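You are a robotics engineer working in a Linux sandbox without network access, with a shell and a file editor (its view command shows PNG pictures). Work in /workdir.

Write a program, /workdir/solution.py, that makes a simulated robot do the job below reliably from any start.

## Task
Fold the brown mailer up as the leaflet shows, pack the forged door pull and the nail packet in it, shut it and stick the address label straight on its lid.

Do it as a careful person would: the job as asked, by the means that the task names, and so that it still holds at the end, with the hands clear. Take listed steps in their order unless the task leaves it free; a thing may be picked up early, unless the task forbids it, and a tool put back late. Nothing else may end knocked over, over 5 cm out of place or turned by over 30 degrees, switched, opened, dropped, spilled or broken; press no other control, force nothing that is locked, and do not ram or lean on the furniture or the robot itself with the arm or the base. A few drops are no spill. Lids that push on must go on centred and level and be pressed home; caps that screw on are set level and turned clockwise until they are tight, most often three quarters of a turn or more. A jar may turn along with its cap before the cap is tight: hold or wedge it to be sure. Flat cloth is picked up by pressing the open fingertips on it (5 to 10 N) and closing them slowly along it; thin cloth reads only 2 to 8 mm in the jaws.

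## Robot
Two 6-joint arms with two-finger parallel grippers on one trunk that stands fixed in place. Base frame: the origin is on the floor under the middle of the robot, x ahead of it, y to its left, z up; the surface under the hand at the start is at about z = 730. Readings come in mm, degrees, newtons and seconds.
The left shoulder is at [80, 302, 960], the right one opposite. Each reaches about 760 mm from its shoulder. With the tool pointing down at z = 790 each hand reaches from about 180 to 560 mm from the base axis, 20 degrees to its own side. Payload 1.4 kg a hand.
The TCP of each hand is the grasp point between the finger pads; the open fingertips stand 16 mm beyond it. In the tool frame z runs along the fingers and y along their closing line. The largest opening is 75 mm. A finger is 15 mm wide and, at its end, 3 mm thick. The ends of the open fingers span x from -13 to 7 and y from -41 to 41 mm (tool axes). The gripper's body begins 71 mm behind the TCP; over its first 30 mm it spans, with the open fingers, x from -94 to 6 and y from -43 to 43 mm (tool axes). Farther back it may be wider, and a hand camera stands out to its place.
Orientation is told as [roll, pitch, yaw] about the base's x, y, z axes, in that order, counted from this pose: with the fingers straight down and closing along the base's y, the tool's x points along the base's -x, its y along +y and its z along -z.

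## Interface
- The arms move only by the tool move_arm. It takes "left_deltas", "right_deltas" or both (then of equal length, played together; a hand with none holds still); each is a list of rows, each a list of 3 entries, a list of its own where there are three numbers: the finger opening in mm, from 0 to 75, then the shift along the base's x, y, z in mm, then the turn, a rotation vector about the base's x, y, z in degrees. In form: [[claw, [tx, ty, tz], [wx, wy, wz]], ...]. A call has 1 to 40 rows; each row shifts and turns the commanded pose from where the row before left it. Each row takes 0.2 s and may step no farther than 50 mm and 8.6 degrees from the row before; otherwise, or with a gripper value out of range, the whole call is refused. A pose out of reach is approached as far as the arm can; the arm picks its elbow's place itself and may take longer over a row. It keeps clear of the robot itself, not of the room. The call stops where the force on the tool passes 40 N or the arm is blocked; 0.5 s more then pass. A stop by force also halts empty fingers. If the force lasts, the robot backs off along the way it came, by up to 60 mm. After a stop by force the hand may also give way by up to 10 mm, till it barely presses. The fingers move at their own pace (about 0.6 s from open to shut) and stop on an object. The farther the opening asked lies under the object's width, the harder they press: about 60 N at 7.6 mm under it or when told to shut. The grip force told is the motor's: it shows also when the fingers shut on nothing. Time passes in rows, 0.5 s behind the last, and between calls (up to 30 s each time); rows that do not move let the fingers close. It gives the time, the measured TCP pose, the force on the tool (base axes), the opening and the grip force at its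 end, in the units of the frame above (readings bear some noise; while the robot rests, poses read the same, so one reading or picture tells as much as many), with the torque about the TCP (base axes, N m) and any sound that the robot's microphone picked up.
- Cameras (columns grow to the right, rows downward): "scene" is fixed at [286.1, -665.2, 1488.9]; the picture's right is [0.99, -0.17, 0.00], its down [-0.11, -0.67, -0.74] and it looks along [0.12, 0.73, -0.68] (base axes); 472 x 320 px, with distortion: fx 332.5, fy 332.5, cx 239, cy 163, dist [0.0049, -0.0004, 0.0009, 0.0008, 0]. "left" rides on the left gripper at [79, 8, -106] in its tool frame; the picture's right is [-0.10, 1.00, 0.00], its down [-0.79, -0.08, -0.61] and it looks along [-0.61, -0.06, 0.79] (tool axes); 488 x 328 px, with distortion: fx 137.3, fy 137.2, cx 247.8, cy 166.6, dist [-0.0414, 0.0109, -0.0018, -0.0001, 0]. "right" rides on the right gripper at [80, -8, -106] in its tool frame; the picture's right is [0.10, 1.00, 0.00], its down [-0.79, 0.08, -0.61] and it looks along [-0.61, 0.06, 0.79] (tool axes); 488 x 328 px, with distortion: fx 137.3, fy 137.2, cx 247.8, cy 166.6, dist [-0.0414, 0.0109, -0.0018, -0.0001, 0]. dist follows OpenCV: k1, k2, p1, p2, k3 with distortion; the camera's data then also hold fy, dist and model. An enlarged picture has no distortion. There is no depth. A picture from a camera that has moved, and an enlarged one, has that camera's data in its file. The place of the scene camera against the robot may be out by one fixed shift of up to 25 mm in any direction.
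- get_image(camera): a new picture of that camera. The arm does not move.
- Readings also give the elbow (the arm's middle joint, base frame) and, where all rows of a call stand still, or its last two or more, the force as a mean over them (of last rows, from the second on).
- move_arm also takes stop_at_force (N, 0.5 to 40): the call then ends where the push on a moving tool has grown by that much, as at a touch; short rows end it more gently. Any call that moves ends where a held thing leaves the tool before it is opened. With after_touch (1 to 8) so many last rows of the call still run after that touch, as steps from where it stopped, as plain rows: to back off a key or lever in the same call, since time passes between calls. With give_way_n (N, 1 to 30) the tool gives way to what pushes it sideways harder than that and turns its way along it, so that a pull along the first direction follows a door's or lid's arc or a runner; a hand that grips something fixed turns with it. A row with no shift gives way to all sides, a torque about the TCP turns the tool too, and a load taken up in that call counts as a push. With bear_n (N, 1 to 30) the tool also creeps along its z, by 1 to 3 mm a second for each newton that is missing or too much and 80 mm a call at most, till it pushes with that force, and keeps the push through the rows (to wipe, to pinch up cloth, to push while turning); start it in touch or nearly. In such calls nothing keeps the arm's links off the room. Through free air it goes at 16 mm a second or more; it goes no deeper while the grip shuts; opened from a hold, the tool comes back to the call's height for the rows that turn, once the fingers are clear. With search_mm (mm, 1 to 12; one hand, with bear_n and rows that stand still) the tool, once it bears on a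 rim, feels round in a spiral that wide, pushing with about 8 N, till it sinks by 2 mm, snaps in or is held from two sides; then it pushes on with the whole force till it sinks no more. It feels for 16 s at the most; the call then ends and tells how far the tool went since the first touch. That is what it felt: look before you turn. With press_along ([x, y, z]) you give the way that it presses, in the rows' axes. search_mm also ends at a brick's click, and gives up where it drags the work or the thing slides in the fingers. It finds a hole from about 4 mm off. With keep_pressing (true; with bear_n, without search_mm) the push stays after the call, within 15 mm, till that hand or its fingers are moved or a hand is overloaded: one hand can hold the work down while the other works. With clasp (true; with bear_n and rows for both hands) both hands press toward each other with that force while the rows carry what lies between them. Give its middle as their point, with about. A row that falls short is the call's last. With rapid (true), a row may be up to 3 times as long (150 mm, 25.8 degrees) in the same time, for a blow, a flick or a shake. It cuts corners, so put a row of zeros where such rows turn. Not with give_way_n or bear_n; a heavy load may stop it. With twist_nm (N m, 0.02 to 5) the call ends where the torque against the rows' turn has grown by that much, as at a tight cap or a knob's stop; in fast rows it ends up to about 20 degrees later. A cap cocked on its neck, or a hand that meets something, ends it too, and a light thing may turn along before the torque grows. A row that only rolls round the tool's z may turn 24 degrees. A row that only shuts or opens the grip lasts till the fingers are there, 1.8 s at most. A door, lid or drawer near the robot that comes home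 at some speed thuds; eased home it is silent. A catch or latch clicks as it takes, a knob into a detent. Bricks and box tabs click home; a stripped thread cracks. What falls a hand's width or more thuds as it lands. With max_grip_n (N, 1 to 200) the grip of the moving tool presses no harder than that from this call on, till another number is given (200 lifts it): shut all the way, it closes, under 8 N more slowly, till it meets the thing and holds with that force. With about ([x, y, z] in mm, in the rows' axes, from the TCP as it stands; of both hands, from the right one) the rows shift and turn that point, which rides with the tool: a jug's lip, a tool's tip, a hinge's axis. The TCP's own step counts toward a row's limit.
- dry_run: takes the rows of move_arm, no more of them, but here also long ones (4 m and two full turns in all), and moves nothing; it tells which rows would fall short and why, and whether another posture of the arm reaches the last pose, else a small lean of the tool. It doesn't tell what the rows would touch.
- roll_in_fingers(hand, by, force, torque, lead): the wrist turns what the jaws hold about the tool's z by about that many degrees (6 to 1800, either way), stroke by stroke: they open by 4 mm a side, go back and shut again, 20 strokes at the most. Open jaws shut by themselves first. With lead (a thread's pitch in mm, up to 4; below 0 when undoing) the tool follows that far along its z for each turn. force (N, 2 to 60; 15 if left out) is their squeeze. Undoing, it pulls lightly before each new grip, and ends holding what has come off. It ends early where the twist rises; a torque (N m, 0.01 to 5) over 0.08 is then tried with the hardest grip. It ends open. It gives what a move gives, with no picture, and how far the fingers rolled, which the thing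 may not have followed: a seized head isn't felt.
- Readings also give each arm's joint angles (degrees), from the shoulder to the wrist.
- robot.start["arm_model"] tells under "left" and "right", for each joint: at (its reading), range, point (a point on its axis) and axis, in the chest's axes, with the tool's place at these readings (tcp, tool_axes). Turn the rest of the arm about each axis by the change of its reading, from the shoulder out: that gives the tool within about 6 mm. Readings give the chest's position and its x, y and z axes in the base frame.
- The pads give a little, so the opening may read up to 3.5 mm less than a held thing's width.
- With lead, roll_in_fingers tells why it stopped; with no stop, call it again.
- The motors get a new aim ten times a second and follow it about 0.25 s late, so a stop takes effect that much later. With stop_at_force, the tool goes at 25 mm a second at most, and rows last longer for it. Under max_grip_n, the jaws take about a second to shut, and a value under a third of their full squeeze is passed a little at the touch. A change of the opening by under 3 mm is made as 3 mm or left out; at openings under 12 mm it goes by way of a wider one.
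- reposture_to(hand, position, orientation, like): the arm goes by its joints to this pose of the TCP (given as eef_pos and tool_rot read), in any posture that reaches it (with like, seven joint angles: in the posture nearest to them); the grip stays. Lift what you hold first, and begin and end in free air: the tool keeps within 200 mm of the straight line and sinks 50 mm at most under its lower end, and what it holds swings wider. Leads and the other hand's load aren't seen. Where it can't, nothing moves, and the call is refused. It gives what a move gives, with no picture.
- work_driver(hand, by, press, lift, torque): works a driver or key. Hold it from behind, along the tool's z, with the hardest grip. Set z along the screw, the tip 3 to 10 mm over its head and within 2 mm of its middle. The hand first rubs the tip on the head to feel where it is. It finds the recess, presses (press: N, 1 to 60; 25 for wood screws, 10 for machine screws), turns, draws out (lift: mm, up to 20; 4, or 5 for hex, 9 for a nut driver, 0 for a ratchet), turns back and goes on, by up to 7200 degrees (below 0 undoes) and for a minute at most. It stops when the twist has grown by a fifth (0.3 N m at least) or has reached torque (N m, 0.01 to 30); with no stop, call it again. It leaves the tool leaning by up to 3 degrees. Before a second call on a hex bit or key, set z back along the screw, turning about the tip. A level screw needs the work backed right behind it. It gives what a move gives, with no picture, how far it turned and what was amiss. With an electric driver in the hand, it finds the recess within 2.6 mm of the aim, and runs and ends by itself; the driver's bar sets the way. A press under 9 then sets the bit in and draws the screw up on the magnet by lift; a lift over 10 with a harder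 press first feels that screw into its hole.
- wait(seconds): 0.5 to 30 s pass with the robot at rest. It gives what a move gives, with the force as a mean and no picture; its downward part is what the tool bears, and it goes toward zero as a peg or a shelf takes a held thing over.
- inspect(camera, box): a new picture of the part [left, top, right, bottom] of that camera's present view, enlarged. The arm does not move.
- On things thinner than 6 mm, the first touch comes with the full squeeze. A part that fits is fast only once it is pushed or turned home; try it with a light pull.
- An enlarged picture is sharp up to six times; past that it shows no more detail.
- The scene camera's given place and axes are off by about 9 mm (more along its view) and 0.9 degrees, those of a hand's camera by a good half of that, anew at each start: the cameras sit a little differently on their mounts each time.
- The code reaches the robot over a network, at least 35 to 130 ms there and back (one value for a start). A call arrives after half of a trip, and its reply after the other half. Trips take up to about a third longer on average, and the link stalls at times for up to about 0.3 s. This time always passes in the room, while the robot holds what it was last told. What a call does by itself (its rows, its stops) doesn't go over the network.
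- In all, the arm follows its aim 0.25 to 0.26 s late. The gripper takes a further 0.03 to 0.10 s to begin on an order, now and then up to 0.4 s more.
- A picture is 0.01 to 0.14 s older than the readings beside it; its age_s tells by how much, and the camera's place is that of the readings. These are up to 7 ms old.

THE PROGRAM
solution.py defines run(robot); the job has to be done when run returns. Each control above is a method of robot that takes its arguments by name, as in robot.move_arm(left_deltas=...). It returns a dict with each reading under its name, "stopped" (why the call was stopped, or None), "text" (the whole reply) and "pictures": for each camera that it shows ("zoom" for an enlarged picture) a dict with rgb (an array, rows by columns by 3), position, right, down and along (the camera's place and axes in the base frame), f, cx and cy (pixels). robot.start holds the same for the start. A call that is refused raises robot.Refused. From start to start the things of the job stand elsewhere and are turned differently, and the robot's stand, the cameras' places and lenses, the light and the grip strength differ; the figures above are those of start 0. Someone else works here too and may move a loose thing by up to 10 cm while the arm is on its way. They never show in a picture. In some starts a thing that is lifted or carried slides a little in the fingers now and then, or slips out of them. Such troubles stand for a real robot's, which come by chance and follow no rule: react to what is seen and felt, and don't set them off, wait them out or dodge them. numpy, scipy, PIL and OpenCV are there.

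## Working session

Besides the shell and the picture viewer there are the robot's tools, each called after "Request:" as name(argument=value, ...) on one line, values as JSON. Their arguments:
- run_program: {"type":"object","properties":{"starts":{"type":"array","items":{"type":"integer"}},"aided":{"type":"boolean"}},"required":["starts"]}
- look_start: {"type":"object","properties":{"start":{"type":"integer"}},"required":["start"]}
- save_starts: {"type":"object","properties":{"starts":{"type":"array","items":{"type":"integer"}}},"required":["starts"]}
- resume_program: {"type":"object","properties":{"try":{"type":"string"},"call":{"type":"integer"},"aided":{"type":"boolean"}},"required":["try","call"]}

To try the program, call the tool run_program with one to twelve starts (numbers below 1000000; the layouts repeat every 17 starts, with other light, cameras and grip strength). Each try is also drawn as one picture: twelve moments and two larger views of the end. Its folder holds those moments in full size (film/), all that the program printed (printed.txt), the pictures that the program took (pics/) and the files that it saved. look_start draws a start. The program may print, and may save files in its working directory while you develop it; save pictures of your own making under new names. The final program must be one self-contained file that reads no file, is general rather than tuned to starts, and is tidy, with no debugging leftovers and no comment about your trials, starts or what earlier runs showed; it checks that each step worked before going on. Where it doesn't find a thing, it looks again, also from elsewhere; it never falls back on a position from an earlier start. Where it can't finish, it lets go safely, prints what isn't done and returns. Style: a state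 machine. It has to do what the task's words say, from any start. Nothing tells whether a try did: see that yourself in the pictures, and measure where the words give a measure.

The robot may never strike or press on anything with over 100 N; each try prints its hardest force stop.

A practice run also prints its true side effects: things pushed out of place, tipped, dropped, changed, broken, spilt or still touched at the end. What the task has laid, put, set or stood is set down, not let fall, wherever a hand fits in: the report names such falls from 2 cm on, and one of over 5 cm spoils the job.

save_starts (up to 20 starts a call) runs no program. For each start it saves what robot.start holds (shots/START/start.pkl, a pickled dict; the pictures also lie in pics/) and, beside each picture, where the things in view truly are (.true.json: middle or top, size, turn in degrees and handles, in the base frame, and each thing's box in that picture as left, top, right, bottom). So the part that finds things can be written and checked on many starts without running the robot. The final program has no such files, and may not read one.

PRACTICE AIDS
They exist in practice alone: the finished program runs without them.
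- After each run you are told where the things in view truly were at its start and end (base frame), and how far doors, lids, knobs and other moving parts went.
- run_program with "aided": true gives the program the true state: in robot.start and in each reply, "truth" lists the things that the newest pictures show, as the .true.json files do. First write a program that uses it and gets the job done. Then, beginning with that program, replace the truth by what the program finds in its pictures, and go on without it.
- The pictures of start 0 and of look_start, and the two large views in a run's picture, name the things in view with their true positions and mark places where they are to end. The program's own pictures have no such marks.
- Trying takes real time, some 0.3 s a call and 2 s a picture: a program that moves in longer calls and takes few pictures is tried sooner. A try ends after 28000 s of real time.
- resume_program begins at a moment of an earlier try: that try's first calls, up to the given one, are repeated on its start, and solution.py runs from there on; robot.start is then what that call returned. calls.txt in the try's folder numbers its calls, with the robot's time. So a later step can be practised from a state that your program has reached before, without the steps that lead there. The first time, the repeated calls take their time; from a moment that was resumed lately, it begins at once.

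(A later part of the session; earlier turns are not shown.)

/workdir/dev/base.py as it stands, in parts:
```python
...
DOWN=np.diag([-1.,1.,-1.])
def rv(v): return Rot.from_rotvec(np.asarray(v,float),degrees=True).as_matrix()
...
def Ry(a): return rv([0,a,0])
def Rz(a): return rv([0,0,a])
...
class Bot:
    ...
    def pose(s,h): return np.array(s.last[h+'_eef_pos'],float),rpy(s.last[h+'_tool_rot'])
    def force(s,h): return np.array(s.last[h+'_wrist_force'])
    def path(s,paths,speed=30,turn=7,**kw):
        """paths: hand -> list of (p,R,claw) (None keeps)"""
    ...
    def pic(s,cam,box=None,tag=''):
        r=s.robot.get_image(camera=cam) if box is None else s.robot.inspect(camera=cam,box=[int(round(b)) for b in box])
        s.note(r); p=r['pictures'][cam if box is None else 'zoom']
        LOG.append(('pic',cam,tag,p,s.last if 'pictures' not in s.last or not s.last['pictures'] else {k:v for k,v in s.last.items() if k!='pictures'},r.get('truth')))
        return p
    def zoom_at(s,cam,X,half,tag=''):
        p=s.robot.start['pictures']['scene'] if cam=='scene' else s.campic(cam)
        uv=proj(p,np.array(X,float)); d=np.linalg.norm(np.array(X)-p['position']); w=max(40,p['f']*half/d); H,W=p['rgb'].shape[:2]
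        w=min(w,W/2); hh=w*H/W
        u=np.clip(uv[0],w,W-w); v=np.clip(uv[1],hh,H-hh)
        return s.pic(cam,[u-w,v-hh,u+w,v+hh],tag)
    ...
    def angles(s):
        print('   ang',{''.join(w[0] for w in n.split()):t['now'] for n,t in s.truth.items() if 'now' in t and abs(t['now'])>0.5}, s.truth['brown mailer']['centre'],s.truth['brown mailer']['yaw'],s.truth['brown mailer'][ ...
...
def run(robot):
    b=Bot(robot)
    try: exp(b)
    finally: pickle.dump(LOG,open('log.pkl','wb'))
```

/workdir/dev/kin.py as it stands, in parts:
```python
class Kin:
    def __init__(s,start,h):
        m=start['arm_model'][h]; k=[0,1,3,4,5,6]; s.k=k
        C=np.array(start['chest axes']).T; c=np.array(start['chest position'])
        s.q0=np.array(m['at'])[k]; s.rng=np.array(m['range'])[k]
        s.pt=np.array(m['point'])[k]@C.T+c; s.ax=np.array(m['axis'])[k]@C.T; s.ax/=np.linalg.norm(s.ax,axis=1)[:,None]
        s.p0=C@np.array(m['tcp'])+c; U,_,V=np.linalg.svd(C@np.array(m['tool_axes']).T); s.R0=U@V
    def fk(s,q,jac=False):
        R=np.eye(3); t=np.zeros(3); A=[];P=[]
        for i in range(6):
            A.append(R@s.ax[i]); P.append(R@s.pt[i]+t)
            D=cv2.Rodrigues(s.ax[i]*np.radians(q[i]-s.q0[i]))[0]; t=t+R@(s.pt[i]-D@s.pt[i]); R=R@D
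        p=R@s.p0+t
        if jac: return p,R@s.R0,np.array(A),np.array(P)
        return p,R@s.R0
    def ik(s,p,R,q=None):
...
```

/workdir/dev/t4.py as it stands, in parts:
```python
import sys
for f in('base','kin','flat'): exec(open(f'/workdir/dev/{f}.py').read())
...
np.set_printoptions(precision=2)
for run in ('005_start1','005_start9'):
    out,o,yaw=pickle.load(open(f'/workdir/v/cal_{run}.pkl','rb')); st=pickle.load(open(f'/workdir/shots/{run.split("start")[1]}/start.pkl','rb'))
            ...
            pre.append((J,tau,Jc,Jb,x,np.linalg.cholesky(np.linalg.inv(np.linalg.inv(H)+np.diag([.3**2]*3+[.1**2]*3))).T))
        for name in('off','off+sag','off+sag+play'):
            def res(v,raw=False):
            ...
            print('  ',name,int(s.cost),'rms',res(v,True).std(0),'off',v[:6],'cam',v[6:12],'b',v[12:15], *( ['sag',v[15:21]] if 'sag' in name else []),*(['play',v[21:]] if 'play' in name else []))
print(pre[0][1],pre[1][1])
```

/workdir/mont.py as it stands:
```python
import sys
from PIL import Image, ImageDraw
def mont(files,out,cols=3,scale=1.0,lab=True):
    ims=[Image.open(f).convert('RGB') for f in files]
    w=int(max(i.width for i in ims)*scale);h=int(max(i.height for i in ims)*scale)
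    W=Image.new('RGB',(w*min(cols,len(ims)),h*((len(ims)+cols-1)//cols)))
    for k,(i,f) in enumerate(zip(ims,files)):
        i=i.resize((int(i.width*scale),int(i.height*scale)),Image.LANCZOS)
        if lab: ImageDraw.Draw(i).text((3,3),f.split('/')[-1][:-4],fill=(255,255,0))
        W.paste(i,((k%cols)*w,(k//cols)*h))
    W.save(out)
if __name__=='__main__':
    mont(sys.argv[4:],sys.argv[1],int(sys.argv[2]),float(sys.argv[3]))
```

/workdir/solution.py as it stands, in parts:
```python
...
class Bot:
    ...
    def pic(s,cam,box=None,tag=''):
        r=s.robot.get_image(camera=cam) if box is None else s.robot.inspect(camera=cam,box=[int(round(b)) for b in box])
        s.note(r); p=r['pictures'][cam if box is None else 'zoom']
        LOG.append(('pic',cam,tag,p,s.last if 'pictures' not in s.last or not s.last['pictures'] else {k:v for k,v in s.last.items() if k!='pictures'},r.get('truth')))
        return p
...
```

```bash
cd /workdir; cat >> dev/t4.py <<'E'
E
python3 - <<'E'
src=open('/workdir/dev/t4.py').read()
src=src.replace("for name in('off','off+sag','off+sag+play')","for name in('off+sag',)").replace("print(pre[0][1],pre[1][1])","")
src+='''
            if h=='left':
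              pq=D[0][1]
              for d,p_,e in zip(D,pre,res(v,True)):
                print('     ',np.round(d[1]).astype(int),np.sign(d[1]-pq).astype(int),p_[1][3:5],'e',e,int(d[3])); pq=d[1]
'''
exec(src.replace("import sys","import sys").replace("('005_start1','005_start9')","('005_start9',)"))
E
```

```text
005_start9 left fk err [0.29 0.28 0.24] [0.15 0.07 0.16]
   off+sag 202 rms [0.69 1.88 1.15 1.04 0.33 0.14] off [-0.61  0.48 -0.99  0.94 -0.62 -0.83] cam [-8.66  0.09 14.64 -0.06  0.16  0.04] b [ 6.79 -0.27 -0.37] sag [-0.   -0.02  0.37  0.42  0.08  0.03]
      [ 26  54  76  54 122   9] [0 0 0 0 0 0] [ 0.06 -0.32] e [ 0.5   2.63 -1.07 -0.06 -0.32 -0.07] 71
      [ 21  30 113  16  95   6] [-1 -1  1 -1 -1 -1] [ 0.75 -0.05] e [ 0.24  2.07  0.16 -0.18  0.25  0.08] 134
      [ 21  34 103  39  59 -64] [-1  1 -1  1 -1 -1] [0.27 0.3 ] e [-1.4  -2.05 -0.57 -0.08 -0.15 -0.34] 145
      [ 33  64  45  72  90 -38] [ 1  1 -1  1  1  1] [0.15 0.  ] e [ 0.76  0.28  0.54 -0.05  0.03 -0.02] 129
      [ 36  36 105  36 116 -42] [ 1 -1  1 -1  1 -1] [ 0.24 -0.26] e [ 1.7  -6.37  1.89  4.92  1.43  0.05] 73
      [ 39  48  84  52 128  12] [ 1  1 -1  1  1  1] [ 0.06 -0.36] e [-0.62 -1.78  1.3  -0.04  0.26 -0.1 ] 157
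      [24 56 62 45 72 25] [-1  1 -1 -1 -1  1] [0.63 0.17] e [ 0.14 -1.2   0.21 -0.13  0.4   0.16] 114
      [21 45 92 16 64 11] [-1 -1  1 -1 -1 -1] [0.87 0.23] e [-0.29  1.01  1.84 -0.22  0.18  0.05] 113
      [28 58 64 73 99 10] [ 1  1 -1  1  1 -1] [-0.27 -0.09] e [-0.75 -0.9  -0.65 -0.12  0.05 -0.39] 149
      [13 65 45 71 79 31] [-1  1 -1 -1 -1  1] [0.16 0.11] e [ 1.17 -1.4  -0.73  0.11  0.02 -0.08] 123
      [13 47 78 50 81  5] [-1 -1  1 -1  1 -1] [0.3  0.09] e [ 0.19  1.77  0.11  0.28 -0.03  0.15] 146
      [34 38 99 27 85 -7] [ 1 -1  1 -1  1 -1] [0.61 0.05] e [ 0.08 -0.37  1.54 -0.37 -0.08 -0.01] 138
      [22 44 90 29 95 49] [-1  1 -1  1  1  1] [ 0.64 -0.05] e [ 0.34  1.47 -0.77 -0.04  0.15  0.24] 110
      [ 21  57  64  67 106  48] [-1  1 -1  1  1 -1] [-0.06 -0.16] e [ 0.82  1.66 -0.62 -0.04  0.41 -0.01] 78
      [10 46 83 58 79 -1] [-1 -1  1 -1 -1 -1] [-0.02  0.11] e [-1.12  1.45 -0.51 -0.05  0.07 -0.12] 164
      [ 36  55  72  44 129  33] [ 1  1 -1 -1  1  1] [ 0.41 -0.36] e [-0.08 -0.07  0.5  -0.25  0.3   0.05] 100
      [21 41 94 36 90 -5] [-1 -1  1 -1 -1 -1] [0.41 0.  ] e [-0.08 -0.62 -0.53 -0.15 -0.04 -0.07] 153
      [ 31  64  51  76  75 -17] [ 1  1 -1  1 -1 -1] [-0.13  0.15] e [-0.51  0.23  0.62 -0.51  0.09 -0.24] 141
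      [ 27  46  88  57 106 -19] [-1 -1  1 -1  1 -1] [-0.14 -0.16] e [ 0.63  1.73  1.21  0.09  0.25 -0.09] 107
      [ 49  38 100  33 108 -54] [ 1 -1  1 -1  1 -1] [ 0.44 -0.19] e [ 0.47 -0.07  3.04 -0.78 -0.27 -0.03] 153
      [ 44  46  86  48  94 -59] [-1  1 -1  1 -1 -1] [ 0.19 -0.05] e [ 0.28  0.89  1.85 -0.67  0.   -0.14] 114
      [ 17  30 126 -12  68 -80] [-1 -1  1 -1 -1 -1] [1.09 0.18] e [ 0.3   2.2  -0.26 -0.07  0.03  0.15] 144
      [ 28  43  85  48  92 -14] [ 1  1 -1  1  1  1] [ 0.3  -0.02] e [-0.5  -0.49 -0.33  0.01  0.01 -0.02] 152
      [ 16  53  66  44  63 -20] [-1  1 -1 -1 -1 -1] [0.6  0.26] e [ 0.31  1.08 -1.86 -0.19  0.26 -0.06] 144
005_start9 right fk err [0.31 0.23 0.26] [0.08 0.08 0.04]
   off+sag 133 rms [0.65 1.04 1.   0.22 0.24 0.23] off [ 0.1   0.34 -0.65 -0.66  0.6  -3.47] cam [-3.61 -4.08  2.9   0.33 -0.47  0.04] b [0.67 0.8  0.01] sag [-0.   -0.03  0.25  0.37  0.28  0.03]
```

```bash
cd /workdir
cat > dev/cal1.py <<'E'
CAL={'left':([1.31,-1.39,0.5,-4.97,1.46,-3.03],[0,.06,.26,.42,.05,0],[-5.28,0.63,1.67]),'right':([1.28,-0.52,-0.22,-3.34,1.58,0.08],[0,-.01,.31,.13,.22,0],[-3.82,-2.43,-0.8])}
class CBot(Bot):
    def __init__(s,robot):
        Bot.__init__(s,robot); s.K={h:Kin(START1,h) for h in s.cmd}; s.o=np.array([318.,23,730]); s.aim={}
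        for h in s.cmd: s.aim[h]=s.true(h)
    def q(s,h): return np.array(s.last[h+'_joint angles'])[[0,1,3,4,5,6]]
    def corr(s,h,p,R):
        K=s.K[h]; q,e,m=K.ik(p,R,s.q(h)); t,R_,A,P=K.fk(q,True); off,sag,b=CAL[h]
        if e>1 or m<1: print('  IK!',h,p,q,e)
        ms=[(1,1.3,(P[1]+P[2])/2),(2,1.0,(P[2]+P[3])/2),(3,.45,P[4]),(4,.4,P[5]),(5,.6,t+R_@[-43,0,-90])]
        tau=np.array([sum(A[j]@np.cross((c-P[j])/1000,[0,0,-9.81*m]) for k,m,c in ms if k>=j) for j in range(6)])
        dq=np.array(off)+tau*sag
        return np.cross(A,t-P).T@np.radians(dq)+[b[0],b[1],0]+np.cross([0,0,np.radians(b[2])],t-s.o), rv(A.T@dq+[0,0,b[2]])
    def true(s,h):
        p,R=s.pose(h); d,D=s.corr(h,p,R); return p+d,D@R
    def toread(s,h,p,R):
        a,B=p,R
        for i in range(2): d,D=s.corr(h,a,B); a,B=p-d,D.T@R
        return a,B
    def tp(s,paths,**kw):
        """true paths: hand -> list of (point, R, claw, tool point)"""
        P={}
        for h,v in paths.items():
            P[h]=[]
            for p,R,c,tp in v:
                s.aim[h]=(np.array(p,float)-R@np.array(tp,float),R); P[h].append(s.toread(h,*s.aim[h])+(c,))
        return s.path(P,**kw)
    def tg(s,h,p,R,c,tp=(0,0,16),**kw): return s.tp({h:[(p,R,c,tp)]},**kw)
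    def frame(s):
        m=s.truth['brown mailer']; s.M=Rz(m['yaw']); s.c=np.array(m['centre'])*[1,1,0]+[0,0,730]
    def W(s,x,y,z): return s.c+s.M@[x,y,z]
    def tip(s,h,tp=(0,0,16),tag=''):
        p,R=s.true(h); print(f"{s.last['t']:.0f}s {tag} {h[0]} tip{s.M.T@(p+R@np.array(tp,float)-s.c)} e{s.M.T@(s.pose(h)[0]-s.cmd[h][0])} F{s.M.T@s.force(h)} g{s.last[h+'_gripper_width']}")
    def look(s,X=(0,30,30),half=260,tag=''):
        s.zoom_at('scene',s.W(*X),half,tag); s.angles()
E
python3 - <<'E'
import pickle
st=pickle.load(open('/workdir/shots/1/start.pkl','rb'))
import numpy as np
sc={k:(v.tolist() if hasattr(v,'tolist') else v) for k,v in st['pictures']['scene'].items() if k!='rgb'}
open('/workdir/dev/cal1.py','a').write('START1='+repr({k:st[k] for k in('arm_model','chest axes','chest position')})+'\n')
E
cat > dev/e3.py <<'E'
def exp(b):
    b.frame(); W=b.W
    RL=b.M@Rz(90)@DOWN   # fingers close along mailer x
    RH=b.M@Rz(0)@DOWN    # left hand: camera to mailer -x
    b.tp({'left':[(W(-20,0,60),RH,50,(0,0,16))],'right':[(W(210,0,60),b.M@Ry(25)@Rz(90)@DOWN,75,(0,-37.5,16))]})
    for z in (8,3,-2,-7,-12):
        b.tg('left',W(-20,0,z),RH,50); b.tip('left')
    Rr=b.M@Ry(25)@Rz(90)@DOWN; T=(0,-37.5,16)
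    for z in (10,4,0,-3,-6):
        b.tg('right',W(203,0,z),Rr,75,T); b.tip('right',T)
    b.zoom_at('right',W(195,0,0),60)
    for x in (199,196,193,190,187):
        b.tg('right',W(x,0,-3),Rr,75,T); b.tip('right',T)
    b.zoom_at('right',W(195,0,0),60); b.look()
    for x,z in ((187,3),(187,8),(185,15),(175,25),(160,35),(140,45),(120,45),(100,45),(85,45),(70,45),(55,45)):
        b.tg('right',W(x,0,z),Rr,75,T); b.tip('right',T); b.look((120,0,30),160)
    b.tg('right',W(220,0,70),Rr,75,T); b.look((120,0,30),160)
    b.robot.wait(seconds=5); b.look((120,0,30),160)
E
cat dev/base.py dev/kin.py dev/cal1.py dev/e3.py > solution.py
```

```text
(no output)
```

Request:
run_program(starts=[1], aided=true)

```text
start 1: the program crashed; ended at 0 s after 0 calls; force stops 0; side effects: none; picture: runs/006_start1/film.png
truly, at the start (base frame, mm): brown mailer middle [318.0, 23.0, 731.0], turned -88.0 degrees; forged door pull middle [439.0, 331.0, 744.0], turned 76.0 degrees; brown mailer inside top [322.0, 23.0, 733.0], turned -88.0 degrees; nail packet middle [279.0, 331.0, 739.0], turned -167.0 degrees; address label middle [395.0, -313.0, 805.0], turned -60.0 degrees; brown mailer front wall middle [238.0, 21.0, 731.0], turned to 0.0 degrees (shut 90.0, open 0.0); brown mailer right front ear middle [243.0, -88.0, 731.0], turned to -0.0 degrees (shut 90.0, open 0.0); brown mailer right outer wall middle [321.0, -91.0, 731.0], turned to -0.0 degrees (shut 90.0, open 0.0); brown mailer right wall top middle [322.0, -119.0, 731.0], turned to 0.0 degrees (shut 90.0, open 0.0); brown mailer right inner wall middle [323.0, -148.0, 731.0], turned to 0.0 degrees (shut 90.0, open 0.0); brown mailer right back ear middle [399.0, -82.0, 731.0], turned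 to 0.0 degrees (shut 90.0, open 0.0); brown mailer back wall middle [397.0, 26.0, 731.0], turned to -0.0 degrees (shut 90.0, open 0.0); brown mailer left inner wall middle [312.0, 194.0, 731.0], turned to 0.0 degrees (shut 90.0, open 0.0); brown mailer left front ear middle [236.0, 129.0, 731.0], turned to -0.0 degrees (shut 90.0, open 0.0); brown mailer left wall top middle [313.0, 166.0, 731.0], turned to 0.0 degrees (shut 90.0, open 0.0); brown mailer left outer wall middle [314.0, 137.0, 731.0], turned to -0.0 degrees (shut 90.0, open 0.0)
truly, at the end (base frame, mm): brown mailer middle [318.0, 23.0, 731.0], turned -88.0 degrees; forged door pull middle [439.0, 331.0, 744.0], turned 76.0 degrees; brown mailer inside top [322.0, 23.0, 733.0], turned -88.0 degrees; nail packet middle [279.0, 331.0, 739.0], turned -167.0 degrees; address label middle [395.0, -313.0, 805.0], turned -60.0 degrees; brown mailer front wall middle [238.0, 21.0, 731.0], turned to 0.0 degrees (shut 90.0, open 0.0); brown mailer right front ear middle [243.0, -88.0, 731.0], turned to -0.0 degrees (shut 90.0, open 0.0); brown mailer right outer wall middle [321.0, -91.0, 731.0], turned to -0.0 degrees (shut 90.0, open 0.0); brown mailer right wall top middle [322.0, -119.0, 731.0], turned to 0.0 degrees (shut 90.0, open 0.0); brown mailer right inner wall middle [323.0, -148.0, 731.0], turned to 0.0 degrees (shut 90.0, open 0.0); brown mailer right back ear middle [399.0, -82.0, 731.0], turned to 0.0 degrees (shut 90.0, open 0.0); brown mailer back wall middle [397.0, 26.0, 731.0], turned to -0.0 degrees (shut 90.0, open 0.0); brown mailer left inner wall middle [312.0, 194.0, 731.0], turned to 0.0 degrees (shut 90.0, open 0.0); brown mailer left front ear middle [236.0, 129.0, 731.0],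 turned to -0.0 degrees (shut 90.0, open 0.0); brown mailer left wall top middle [313.0, 166.0, 731.0], turned to 0.0 degrees (shut 90.0, open 0.0); brown mailer left outer wall middle [314.0, 137.0, 731.0], turned to -0.0 degrees (shut 90.0, open 0.0)
truly, parts that move: brown mailer front wall turns from 90 (shut) to 0 (open) degrees: 0 at the start, 0 to 0 on the way, 0 at the end; brown mailer right front ear turns from 90 (shut) to 0 (open) degrees: -0 at the start, -0 to -0 on the way, -0 at the end; brown mailer right outer wall turns from 90 (shut) to 0 (open) degrees: -0 at the start, -0 to -0 on the way, -0 at the end; brown mailer right wall top turns from 90 (shut) to 0 (open) degrees: 0 at the start, 0 to 0 on the way, 0 at the end; brown mailer right inner wall turns from 90 (shut) to 0 (open) degrees: 0 at the start, 0 to 0 on the way, 0 at the end; brown mailer right back ear turns from 90 (shut) to 0 (open) degrees: 0 at the start, 0 to 0 on the way, 0 at the end; brown mailer back wall turns from 90 (shut) to 0 (open) degrees: -0 at the start, -0 to -0 on the way, -0 at the end; brown mailer left inner wall turns from 90 (shut) to 0 (open) degrees: 0 at the start, 0 to 0 on the way, 0 at the end
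Traceback (most recent call last):
  File "solution.py", line 86, in run
    try: exp(b)
         ~~~^^^
  File "solution.py", line 148, in exp
    b.frame(); W=b.W
    ^^^^^^^
AttributeError: 'Bot' object has no attribute 'frame'
```

```bash
cd /workdir; sed -i 's/b=Bot(robot)/b=globals().get("CBot",Bot)(robot)/' dev/base.py
cat > dev/mock.py <<'E'
"""kinematic mock: python3 dev/mock.py [start | run_dir call]"""
import sys,pickle,json,os,numpy as np,runpy,io,contextlib
G={}
for f in('base','kin'): exec(open(f'/workdir/dev/{f}.py').read(),G)
class Refused(Exception): pass
class Mock:
    Refused=Refused
    def __init__(s,n):
        s.start=pickle.load(open(f'/workdir/shots/{n}/start.pkl','rb')); T={}
        for c in['scene','left','right']:
            for t in json.load(open(f'/workdir/shots/{n}/pics/000_{c}.true.json'))['things']: T[t['name']]=t
        s.start['truth']=list(T.values()); s.r={k:v for k,v in s.start.items() if k not in('arm_model','scene','left','right')}; s.r['pictures']={}
        s.K={h:G['Kin'](s.start,h) for h in('left','right')}; s.q={h:s.K[h].q0 for h in s.K}; s.P={h:(np.array(s.r[h+'_eef_pos']),G['rpy'](s.r[h+'_tool_rot'])) for h in s.K}; s.n=0
    def move_arm(s,**k):
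        s.r=dict(s.r); s.n+=1
        for h in s.K:
            rows=k.get(h+'_deltas')
            if not rows: continue
            assert 1<=len(rows)<=40; p,R=s.P[h]; worst=(99,)
            for c,d,w in rows:
                assert 0<=c<=75 and np.linalg.norm(d)<=50.001 and np.linalg.norm(w)<=8.6,(c,d,w)
                p=p+d; R=G['rv'](w)@R; s.q[h],e,m=s.K[h].ik(p,R,s.q[h])
                if e>1: m=-e
                if m<worst[0]: worst=(m,s.q[h])
            if worst[0]<3: print('MOCK reach',s.n,h,worst,file=sys.stderr)
            s.P[h]=(p,R); s.r[h+'_eef_pos']=p.tolist(); s.r[h+'_tool_rot']=G['torpy'](R).tolist(); s.r[h+'_gripper_width']=c
            s.r[h+'_joint angles']=np.insert(s.q[h],2,0).tolist(); n=len(rows)
        s.r['t']+=.6+.2*n; return s.r
    def wait(s,seconds): return s.r
    def get_image(s,camera): return {'pictures':{camera:s.start['pictures'][camera]},'truth':s.start['truth']}
    def inspect(s,camera,box): return {'pictures':{'zoom':s.start['pictures'][camera]},'truth':s.start['truth']}
os.chdir('/tmp'); m=Mock(int(sys.argv[1]) if len(sys.argv)>1 else 1); buf=io.StringIO()
with contextlib.redirect_stdout(buf): runpy.run_path('/workdir/solution.py')['run'](m)
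print('mock ok',m.n,'moves',round(m.r['t']),'s')
E
cat > mk <<'E'
#!/bin/bash
cd /workdir; cat dev/base.py dev/kin.py dev/cal1.py dev/$1.py > solution.py; python3 dev/mock.py ${2:-1}
E
chmod +x mk; ./mk e3
```

```text
mock ok 28 moves 26 s
```

Request:
run_program(starts=[1], aided=true)

```text
start 1: the program ran to its end; ended at 34 s after 45 calls; force stops 6, the hardest at 57 N; side effects: pc box is still touched; picture: runs/007_start1/film.png
truly, at the start (base frame, mm): brown mailer middle [318.0, 23.0, 731.0], turned -88.0 degrees; forged door pull middle [439.0, 331.0, 744.0], turned 76.0 degrees; brown mailer inside top [322.0, 23.0, 733.0], turned -88.0 degrees; nail packet middle [279.0, 331.0, 739.0], turned -167.0 degrees; address label middle [395.0, -313.0, 805.0], turned -60.0 degrees; brown mailer front wall middle [238.0, 21.0, 731.0], turned to 0.0 degrees (shut 90.0, open 0.0); brown mailer right front ear middle [243.0, -88.0, 731.0], turned to -0.0 degrees (shut 90.0, open 0.0); brown mailer right outer wall middle [321.0, -91.0, 731.0], turned to -0.0 degrees (shut 90.0, open 0.0); brown mailer right wall top middle [322.0, -119.0, 731.0], turned to 0.0 degrees (shut 90.0, open 0.0); brown mailer right inner wall middle [323.0, -148.0, 731.0], turned to 0.0 degrees (shut 90.0, open 0.0); brown mailer right back ear middle [399.0, -82.0, 731.0], turned to 0.0 degrees (shut 90.0, open 0.0); brown mailer back wall middle [397.0, 26.0, 731.0], turned to -0.0 degrees (shut 90.0, open 0.0); brown mailer left inner wall middle [312.0, 194.0, 731.0], turned to 0.0 degrees (shut 90.0, open 0.0); brown mailer left front ear middle [236.0, 129.0, 731.0], turned to -0.0 degrees (shut 90.0, open 0.0); brown mailer left wall top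 middle [313.0, 166.0, 731.0], turned to 0.0 degrees (shut 90.0, open 0.0); brown mailer left outer wall middle [314.0, 137.0, 731.0], turned to -0.0 degrees (shut 90.0, open 0.0)
truly, at the end (base frame, mm): brown mailer middle [318.0, 23.0, 731.0], turned -88.0 degrees; forged door pull middle [439.0, 331.0, 744.0], turned 76.0 degrees; brown mailer inside top [322.0, 23.0, 733.0], turned -88.0 degrees; nail packet middle [279.0, 331.0, 739.0], turned -167.0 degrees; address label middle [395.0, -313.0, 805.0], turned -60.0 degrees; brown mailer front wall middle [239.0, 21.0, 732.0], turned to 0.0 degrees (shut 90.0, open 0.0); brown mailer back wall middle [397.0, 26.0, 731.0], turned to 0.0 degrees (shut 90.0, open 0.0); brown mailer left outer wall middle [314.0, 137.0, 732.0], turned to 0.0 degrees (shut 90.0, open 0.0); brown mailer right inner wall middle [323.0, -148.0, 732.0], turned to -0.0 degrees (shut 90.0, open 0.0); brown mailer right wall top middle [322.0, -119.0, 732.0], turned to -0.0 degrees (shut 90.0, open 0.0); brown mailer left front ear middle [236.0, 129.0, 732.0], turned to 0.0 degrees (shut 90.0, open 0.0); brown mailer left back ear middle [392.0, 134.0, 732.0], turned to 0.0 degrees (shut 90.0, open 0.0); brown mailer left wall top middle [313.0, 166.0, 732.0], turned to -0.0 degrees (shut 90.0, open 0.0); brown mailer right outer wall middle [321.0, -91.0, 732.0], turned to 0.0 degrees (shut 90.0, open 0.0); brown mailer right front ear middle [243.0, -88.0, 732.0], turned to 0.0 degrees (shut 90.0, open 0.0); brown mailer right back ear middle [399.0, -82.0, 731.0], turned to 0.0 degrees (shut 90.0, open 0.0)
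truly, parts that move: brown mailer front wall turns from 90 (shut) to 0 (open) degrees: 0 at the start, 0 to 0 on the way, 0 at the end; brown mailer right front ear turns from 90 (shut) to 0 (open) degrees: -0 at the start, -0 to -0 on the way, 0 at the end; brown mailer right outer wall turns from 90 (shut) to 0 (open) degrees: -0 at the start, -0 to -0 on the way, 0 at the end; brown mailer right wall top turns from 90 (shut) to 0 (open) degrees: 0 at the start, 0 to 0 on the way, -0 at the end; brown mailer right inner wall turns from 90 (shut) to 0 (open) degrees: 0 at the start, 0 to 0 on the way, -0 at the end; brown mailer right back ear turns from 90 (shut) to 0 (open) degrees: 0 at the start, 0 to 0 on the way, 0 at the end; brown mailer back wall turns from 90 (shut) to 0 (open) degrees: -0 at the start, -0 to -0 on the way, 0 at the end; brown mailer left inner wall turns from 90 (shut) to 0 (open) degrees: 0 at the start, 0 to 0 on the way, 0 at the end
0. 0.] F[-2.4 -3.4 10.2] g74.7
15s  r tip[203.1 -10.3  -1.5] e[ 8.6 -9.   0.8] F[ 6.1 -2.7 18.6] g75.0
16s  r tip[202.4 -10.7  -1.7] e[10.8 -9.3  0.6] F[ 8.9 -2.4 21. ] g75.0
17s  r tip[202.1 -10.7  -1.6] e[13.2 -9.5  0.5] F[ 9.8 -0.9 19.5] g75.0
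   ang {} [318.0, 23.0, 731.0] -88.0 0
18s  r tip[202.  -10.4  -0.6] e[13.  -9.5 -4.9] F[6.4 4.3 5.2] g75.0
   ang {} [318.0, 23.0, 731.0] -88.0 0
19s  r tip[191.4  -3.5   2.7] e[ 3.9 -3.6 -5.5] F[ 1.1  0.7 -2.3] g75.0
   ang {} [318.0, 23.0, 731.0] -88.0 0
20s  r tip[187.5   0.    9.2] e[ 2.3 -0.5 -6. ] F[ 0.6  0.8 -3.6] g75.0
   ang {} [318.0, 23.0, 731.0] -88.0 0
21s  r tip[178.    0.8  18.9] e[ 2.9  0.1 -6.2] F[ 1.2  1.  -3.1] g75.0
   ang {} [318.0, 23.0, 731.0] -88.0 0
22s  r tip[161.6   0.3  29.6] e[ 1.7 -0.4 -5.3] F[ 0.4  0.2 -3.2] g75.0
   ang {} [318.0, 23.0, 731.0] -88.0 0
  ! right hand out of reach, approached as far as the arm can row 1 (row 1: the arm would meet the other arm; short by 19.0 mm and 0.0 degrees)
  stopped None
22s  r tip[158.5  -1.   31.8] e[0. 0. 0.] F[ 1.  -0.  -4.2] g75.0
   ang {} [318.0, 23.0, 731.0] -88.0 0
  ! right hand out of reach, approached as far as the arm can row 1 (row 1: the arm would meet the other arm; short by 21.0 mm and 0.0 degrees)
  stopped None
23s  r tip[158.4  -1.   31.9] e[0. 0. 0.] F[ 0.5 -0.1 -4.2] g75.0
   ang {} [318.0, 23.0, 731.0] -88.0 0
  ! right hand out of reach, approached as far as the arm can row 1 (row 1: the arm would meet the other arm; short by 28.0 mm and 1.0 degrees)
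  stopped None
24s  r tip[156.9  -0.7  32.4] e[0. 0. 0.] F[ 0.3 -0.  -2.9] g75.0
   ang {} [318.0, 23.0, 731.0] -88.0 0
  ! right hand out of reach, approached as far as the arm can row 1 (row 1: the arm would meet the other arm; short by 24.0 mm and 0.0 degrees)
  stopped None
25s  r tip[156.8  -0.8  32.4] e[0. 0. 0.] F[ 0.7  0.7 -3.4] g75.0
   ang {} [318.0, 23.0, 731.0] -88.0 0
  ! right hand out of reach, approached as far as the arm can row 1 (row 1: the arm would meet the other arm; short by 29.0 mm and 0.0 degrees)
  stopped None
26s  r tip[156.7  -0.8  32.4] e[0. 0. 0.] F[ 0.7  0.6 -2.3] g75.0
   ang {} [318.0, 23.0, 731.0] -88.0 0
  ! right hand out of reach, approached as far as the arm can row 1 (row 1: the arm would meet the other arm; short by 25.0 mm and 0.0 degrees)
  stopped None
27s  r tip[156.7  -0.7  32.5] e[0. 0. 0.] F[ 0.8  1.1 -1.8] g75.0
   ang {} [318.0, 23.0, 731.0] -88.0 0
   ang {} [318.0, 23.0, 731.0] -88.0 0
   ang {} [318.0, 23.0, 731.0] -88.0 0
```

```bash
cd /workdir; R=runs/007_start1; head -32 $R/printed.txt | cut -c1-220; python3 mont.py v/m.png 3 1.3 $(ls $R/pics/*zoom.png | sed -n '1,3p;6p;9p;14p')
```

```text
4s  l tip[-20.   -0.7  11. ] e[ 0.1 -0.6  3.2] F[-0.1 -0.1  2.5] g49.9
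5s  l tip[-19.9  -0.    5.1] e[ 0.2 -0.   2.3] F[ 0.4 -0.6  2.7] g49.9
6s  l tip[-20.1   0.1   0.9] e[0.1 0.1 3. ] F[-0.3 -1.4  4.4] g49.9
7s  l tip[-20.3  -0.1  -0.2] e[-0.1  0.   7. ] F[-1.1 -1.9 15. ] g49.9
7s  l tip[-20.7  -0.5  -1.3] e[-0.3 -0.3 11.2] F[-0.  -1.3 23.2] g49.9
8s  r tip[210.1  -7.9  18.1] e[ 6.  -6.7  7.7] F[ 0.1 -9.4 32. ] g73.8
  stopped stopped in row 1 (right hand): the force on the tool passed its limit at 43 N (the readings are from after the stop); the commanded pose is now the measured one
10s  r tip[210.2  -6.3  19.4] e[0. 0. 0.] F[-1.  -6.9 16.2] g74.4
  stopped stopped in row 1 (right hand): the force on the tool passed its limit at 57 N (the readings are from after the stop); the commanded pose is now the measured one
10s  r tip[210.8  -6.7  20.1] e[0. 0. 0.] F[-2.4 -2.3 11.2] g74.7
  stopped stopped in row 1 (right hand): the force on the tool passed its limit at 51 N (the readings are from after the stop); the commanded pose is now the measured one
12s  r tip[211.4  -6.5  19.1] e[0. 0. 0.] F[-1.8 -6.5  9. ] g74.7
  stopped stopped in row 1 (right hand): the force on the tool passed its limit at 49 N (the readings are from after the stop); the commanded pose is now the measured one
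12s  r tip[212.2  -6.5  18.6] e[0. 0. 0.] F[-2.2 -7.3 10.4] g74.4
  stopped stopped in row 1 (right hand): the force on the tool passed its limit at 49 N (the readings are from after the stop); the commanded pose is now the measured one
14s  r tip[210.   -8.7  13.7] e[0. 0. 0.] F[-2.7 -6.7  7.8] g74.7
  stopped stopped in row 1 (right hand): the force on the tool passed its limit at 50 N (the readings are from after the stop); the commanded pose is now the measured one
15s  r tip[210.2  -8.5  12.8] e[0. 0. 0.] F[-2.4 -3.4 10.2] g74.7
15s  r tip[203.1 -10.3  -1.5] e[ 8.6 -9.   0.8] F[ 6.1 -2.7 18.6] g75.0
16s  r tip[202.4 -10.7  -1.7] e[10.8 -9.3  0.6] F[ 8.9 -2.4 21. ] g75.0
17s  r tip[202.1 -10.7  -1.6] e[13.2 -9.5  0.5] F[ 9.8 -0.9 19.5] g75.0
   ang {} [318.0, 23.0, 731.0] -88.0 0
18s  r tip[202.  -10.4  -0.6] e[13.  -9.5 -4.9] F[6.4 4.3 5.2] g75.0
   ang {} [318.0, 23.0, 731.0] -88.0 0
19s  r tip[191.4  -3.5   2.7] e[ 3.9 -3.6 -5.5] F[ 1.1  0.7 -2.3] g75.0
   ang {} [318.0, 23.0, 731.0] -88.0 0
20s  r tip[187.5   0.    9.2] e[ 2.3 -0.5 -6. ] F[ 0.6  0.8 -3.6] g75.0
   ang {} [318.0, 23.0, 731.0] -88.0 0
21s  r tip[178.    0.8  18.9] e[ 2.9  0.1 -6.2] F[ 1.2  1.  -3.1] g75.0
   ang {} [318.0, 23.0, 731.0] -88.0 0
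22s  r tip[161.6   0.3  29.6] e[ 1.7 -0.4 -5.3] F[ 0.4  0.2 -3.2] g75.0
   ang {} [318.0, 23.0, 731.0] -88.0 0
```

View /workdir/v/m.png

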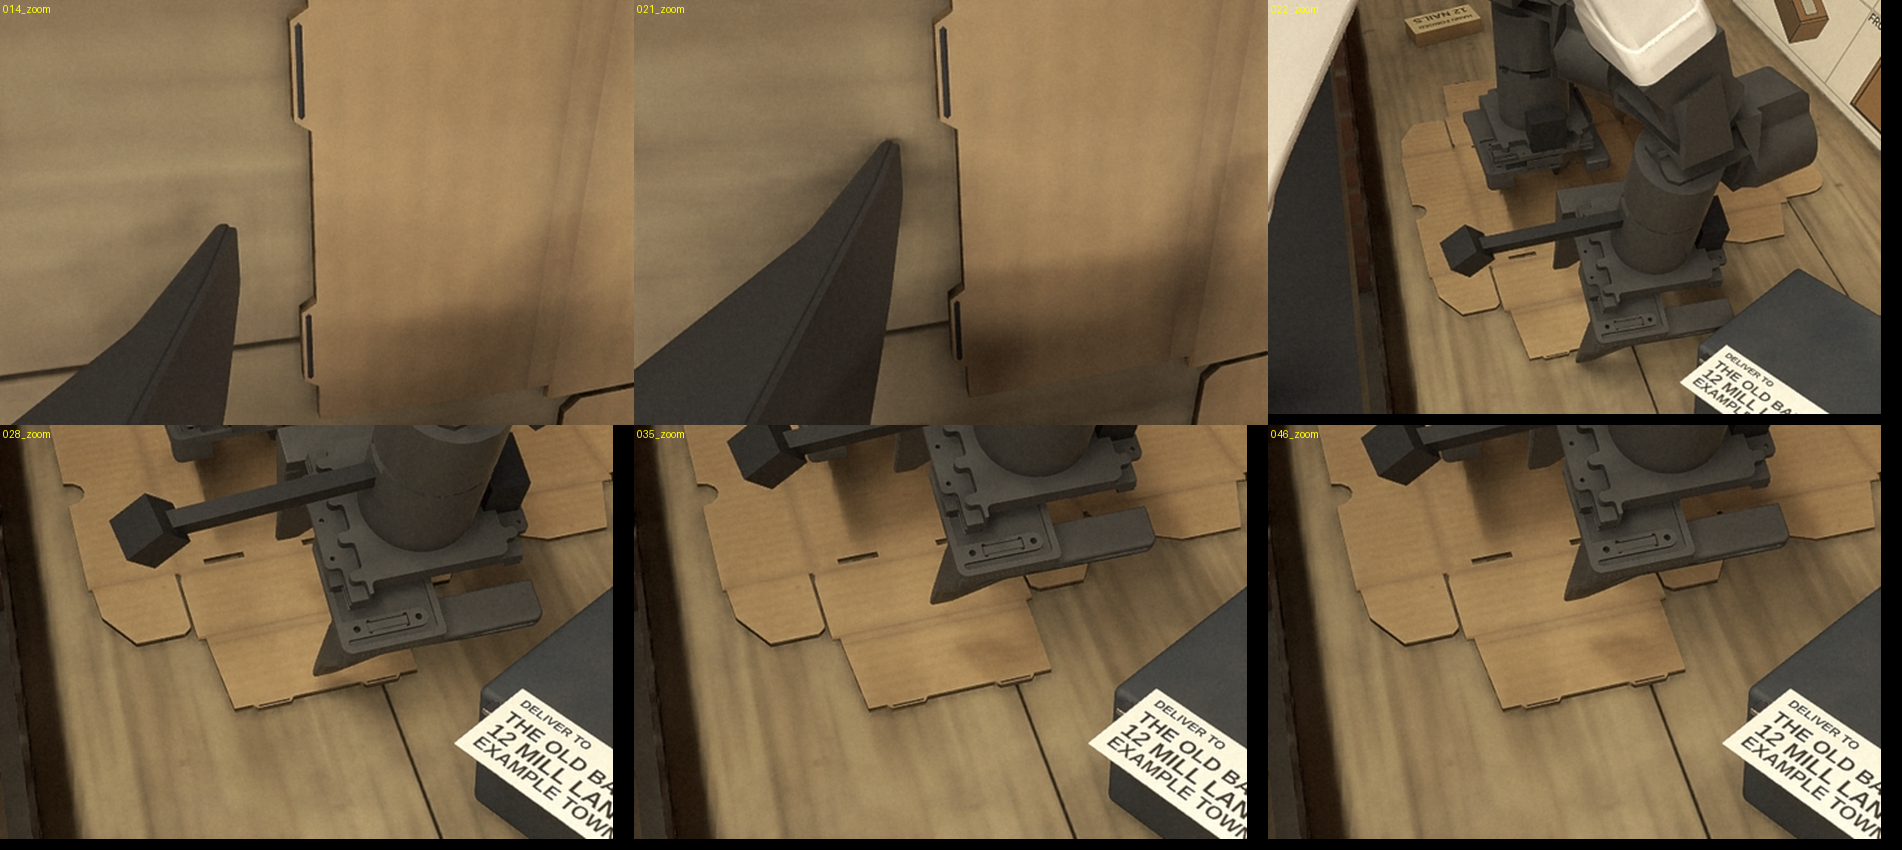

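```bash
cd /workdir
cat > dev/e3.py <<'E'
def exp(b):
    b.frame(); W=b.W
    RH=b.M@Ry(25)@Rz(90)@DOWN
    Rl=b.M@Ry(-25)@Rz(90)@DOWN; T=(0,37.5,16)
    b.tp({'right':[(W(65,0,60),RH,0,(0,0,16))],'left':[(W(-210,0,60),Rl,75,T)]})
    b.tp({'right':[(W(65,0,8),RH,0,(0,0,16))],'left':[(W(-202,0,8),Rl,75,T)]})
    b.tp({'right':[(W(65,0,-7),RH,0,(0,0,16))],'left':[(W(-202,0,-2),Rl,75,T)]},speed=5); b.tip('right'); b.tip('left',T)
    b.tg('left',W(-202,0,-4),Rl,75,T); b.tip('left',T)
    for x,z in ((-196,-4),(-192,-3),(-188,-2)):
        b.tg('left',W(x,0,z),Rl,75,T); b.tip('left',T)
    b.zoom_at('left',W(-195,0,0),60)
    for x,z in ((-188,3),(-188,8),(-188,13),(-186,20),(-175,30),(-160,40),(-140,45),(-120,45),(-100,45),(-85,45),(-70,45),(-55,45)):
        b.tg('left',W(x,0,z),Rl,75,T,speed=5); b.tip('left',T); b.zoom_at('left',W(x,0,z),130); b.angles()
    b.tg('left',W(-220,0,60),Rl,75,T); b.pic('left'); b.angles()
    b.robot.wait(seconds=5); b.pic('left'); b.angles()
E
./mk e3
```

```text
mock ok 20 moves 24 s
```

Request:
run_program(starts=[1], aided=true)

```text
start 1: the program ran to its end; ended at 30 s after 36 calls; force stops 0; side effects: pc box is still touched; picture: runs/008_start1/film.png
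truly, at the start (base frame, mm): brown mailer middle [318.0, 23.0, 731.0], turned -88.0 degrees; forged door pull middle [439.0, 331.0, 744.0], turned 76.0 degrees; brown mailer inside top [322.0, 23.0, 733.0], turned -88.0 degrees; nail packet middle [279.0, 331.0, 739.0], turned -167.0 degrees; address label middle [395.0, -313.0, 805.0], turned -60.0 degrees; brown mailer front wall middle [238.0, 21.0, 731.0], turned to 0.0 degrees (shut 90.0, open 0.0); brown mailer right front ear middle [243.0, -88.0, 731.0], turned to -0.0 degrees (shut 90.0, open 0.0); brown mailer right outer wall middle [321.0, -91.0, 731.0], turned to -0.0 degrees (shut 90.0, open 0.0); brown mailer right wall top middle [322.0, -119.0, 731.0], turned to 0.0 degrees (shut 90.0, open 0.0); brown mailer right inner wall middle [323.0, -148.0, 731.0], turned to 0.0 degrees (shut 90.0, open 0.0); brown mailer right back ear middle [399.0, -82.0, 731.0], turned to 0.0 degrees (shut 90.0, open 0.0); brown mailer back wall middle [397.0, 26.0, 731.0], turned to -0.0 degrees (shut 90.0, open 0.0); brown mailer left inner wall middle [312.0, 194.0, 731.0], turned to 0.0 degrees (shut 90.0, open 0.0); brown mailer left front ear middle [236.0, 129.0, 731.0], turned to -0.0 degrees (shut 90.0, open 0.0); brown mailer left wall top middle [313.0, 166.0, 731.0], turned to 0.0 degrees (shut 90.0, open 0.0); brown mailer left outer wall middle [314.0, 137.0, 731.0], turned to -0.0 degrees (shut 90.0, open 0.0)
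truly, at the end (base frame, mm): brown mailer middle [317.0, 26.0, 731.0], turned -88.0 degrees; forged door pull middle [439.0, 331.0, 744.0], turned 76.0 degrees; brown mailer inside top [321.0, 26.0, 733.0], turned -88.0 degrees; nail packet middle [279.0, 331.0, 739.0], turned -167.0 degrees; address label middle [395.0, -313.0, 805.0], turned -60.0 degrees; brown mailer right outer wall middle [321.0, -88.0, 731.0], turned to 0.0 degrees (shut 90.0, open 0.0); brown mailer right wall top middle [322.0, -117.0, 732.0], turned to -0.0 degrees (shut 90.0, open 0.0); brown mailer right front ear middle [243.0, -85.0, 732.0], turned to 0.0 degrees (shut 90.0, open 0.0); brown mailer right back ear middle [399.0, -80.0, 732.0], turned to 0.0 degrees (shut 90.0, open 0.0); brown mailer left inner wall middle [311.0, 197.0, 734.0], turned to 1.1 degrees (shut 90.0, open 0.0); brown mailer right inner wall middle [323.0, -145.0, 732.0], turned to -0.0 degrees (shut 90.0, open 0.0); brown mailer left wall top middle [312.0, 169.0, 732.0], turned to 1.3 degrees (shut 90.0, open 0.0); brown mailer front wall middle [238.0, 23.0, 732.0], turned to 0.0 degrees (shut 90.0, open 0.0); brown mailer back wall middle [397.0, 29.0, 731.0], turned to 0.0 degrees (shut 90.0, open 0.0); brown mailer left outer wall middle [313.0, 140.0, 732.0], turned to 0.6 degrees (shut 90.0, open 0.0); brown mailer left back ear middle [392.0, 137.0, 732.0], turned to -0.0 degrees (shut 90.0, open 0.0)
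truly, parts that move: brown mailer front wall turns from 90 (shut) to 0 (open) degrees: 0 at the start, 0 to 0 on the way, 0 at the end; brown mailer right front ear turns from 90 (shut) to 0 (open) degrees: -0 at the start, -0 to -0 on the way, 0 at the end; brown mailer right outer wall turns from 90 (shut) to 0 (open) degrees: -0 at the start, -0 to -0 on the way, 0 at the end; brown mailer right wall top turns from 90 (shut) to 0 (open) degrees: 0 at the start, 0 to 0 on the way, -0 at the end; brown mailer right inner wall turns from 90 (shut) to 0 (open) degrees: 0 at the start, 0 to 0 on the way, -0 at the end; brown mailer right back ear turns from 90 (shut) to 0 (open) degrees: 0 at the start, 0 to 0 on the way, 0 at the end; brown mailer back wall turns from 90 (shut) to 0 (open) degrees: -0 at the start, -0 to -0 on the way, 0 at the end; brown mailer left inner wall turns from 90 (shut) to 0 (open) degrees: 0 at the start, 0 to 1.1 on the way, 1.1 at the end
4s  r tip[65.2 -2.1  0.7] e[ 0.2 -1.6  7.9] F[ 7.1 -0.8 17.3] g0.0
4s  l tip[-203.4   -0.2   -1.7] e[-1.1 -0.4  0.1] F[-0.9  0.2  1.6] g75.0
5s  l tip[-203.6   -0.3   -2.8] e[-1.3 -0.4  0.9] F[-0.5 -4.   6.5] g75.0
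6s  l tip[-202.2   -0.9   -3. ] e[-5.4 -1.1  0.5] F[-5.9  1.3 11.7] g75.0
6s  l tip[-202.    -0.8   -2.7] e[-8.6 -1.  -0.7] F[-7.7  1.1 11.9] g75.0
7s  l tip[-201.7   -0.9   -2.6] e[-11.8  -1.4  -2.1] F[-8.5  2.6 10. ] g75.0
8s  l tip[-196.1   -0.8    0.1] e[-6.9 -1.5 -4. ] F[-4.   2.9 -4.1] g75.0
   ang {'low': 0.8} [317.0, 25.0, 731.0] -88.0 0
9s  l tip[-196.    -1.     4.8] e[-6.8 -1.7 -4.4] F[-3.5  0.  -3.6] g75.0
   ang {'liw': 0.9, 'lwt': 1.2, 'low': 2.2} [317.0, 25.0, 731.0] -88.0 0
10s  l tip[-190.2    0.8   10.1] e[-1.9  0.4 -3.4] F[-0.3  1.4 -3.4] g75.0
   ang {'liw': 1.1, 'lwt': 1.3, 'low': 0.7} [317.0, 25.0, 731.0] -88.0 0
12s  l tip[-188.5    0.2   17.2] e[-2.1 -0.3 -3.3] F[-0.9  0.  -3.6] g75.0
   ang {'liw': 1.1, 'lwt': 1.3, 'low': 0.7} [317.0, 25.0, 731.0] -88.0 0
13s  l tip[-177.6    0.8   27.4] e[-2.3  0.4 -2.9] F[-0.6  0.9 -3.4] g75.0
   ang {'liw': 1.1, 'lwt': 1.3, 'low': 0.7} [317.0, 25.0, 731.0] -88.0 0
14s  l tip[-160.7    0.5   38. ] e[-0.6  0.2 -2.1] F[-0.1  0.8 -3.9] g75.0
   ang {'liw': 1.1, 'lwt': 1.3, 'low': 0.7} [317.0, 25.0, 731.0] -88.0 0
16s  l tip[-139.9    0.1   43.6] e[-0.   0.  -1.1] F[-0.   1.5 -3.1] g75.0
   ang {'liw': 1.1, 'lwt': 1.3, 'low': 0.7} [317.0, 25.0, 731.0] -88.0 0
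17s  l tip[-120.6   -1.8   46. ] e[-0.8 -1.9  1.5] F[-1.2 -3.9  1.9] g75.0
   ang {'liw': 1.1, 'lwt': 1.3, 'low': 0.7} [317.0, 25.0, 731.0] -88.0 0
19s  l tip[-100.3   -1.9   45.9] e[-0.4 -2.   1.1] F[-2.5 -3.5  0.9] g75.0
   ang {'liw': 1.1, 'lwt': 1.3, 'low': 0.7} [317.0, 25.0, 731.0] -88.0 0
20s  l tip[-85.2  -1.7  46.1] e[-0.4 -1.7  1.4] F[-2.5 -4.2  0.6] g75.0
   ang {'liw': 1.1, 'lwt': 1.3, 'low': 0.7} [317.0, 26.0, 731.0] -88.0 0
21s  l tip[-71.1  -2.5  45.3] e[-1.3 -2.4  0.7] F[-3.3 -4.   1.4] g75.0
   ang {'liw': 1.1, 'lwt': 1.3, 'low': 0.7} [317.0, 26.0, 731.0] -88.0 0
22s  l tip[-54.9   0.   45.9] e[-0.  -0.1  1.2] F[-2.2 -4.3  1.8] g75.0
   ang {'liw': 1.1, 'lwt': 1.3, 'low': 0.6} [317.0, 26.0, 731.0] -88.0 0
   ang {'liw': 1.1, 'lwt': 1.3, 'low': 0.6} [317.0, 26.0, 731.0] -88.0 0
   ang {'liw': 1.1, 'lwt': 1.3, 'low': 0.6} [317.0, 26.0, 731.0] -88.0 0
```

```bash
cd /workdir; R=runs/008_start1; python3 mont.py v/m.png 3 1.2 $(ls $R/pics/*zoom.png | sed -n '1,4p') $R/film/04* $R/film/10*
```

```text
(no output)
```

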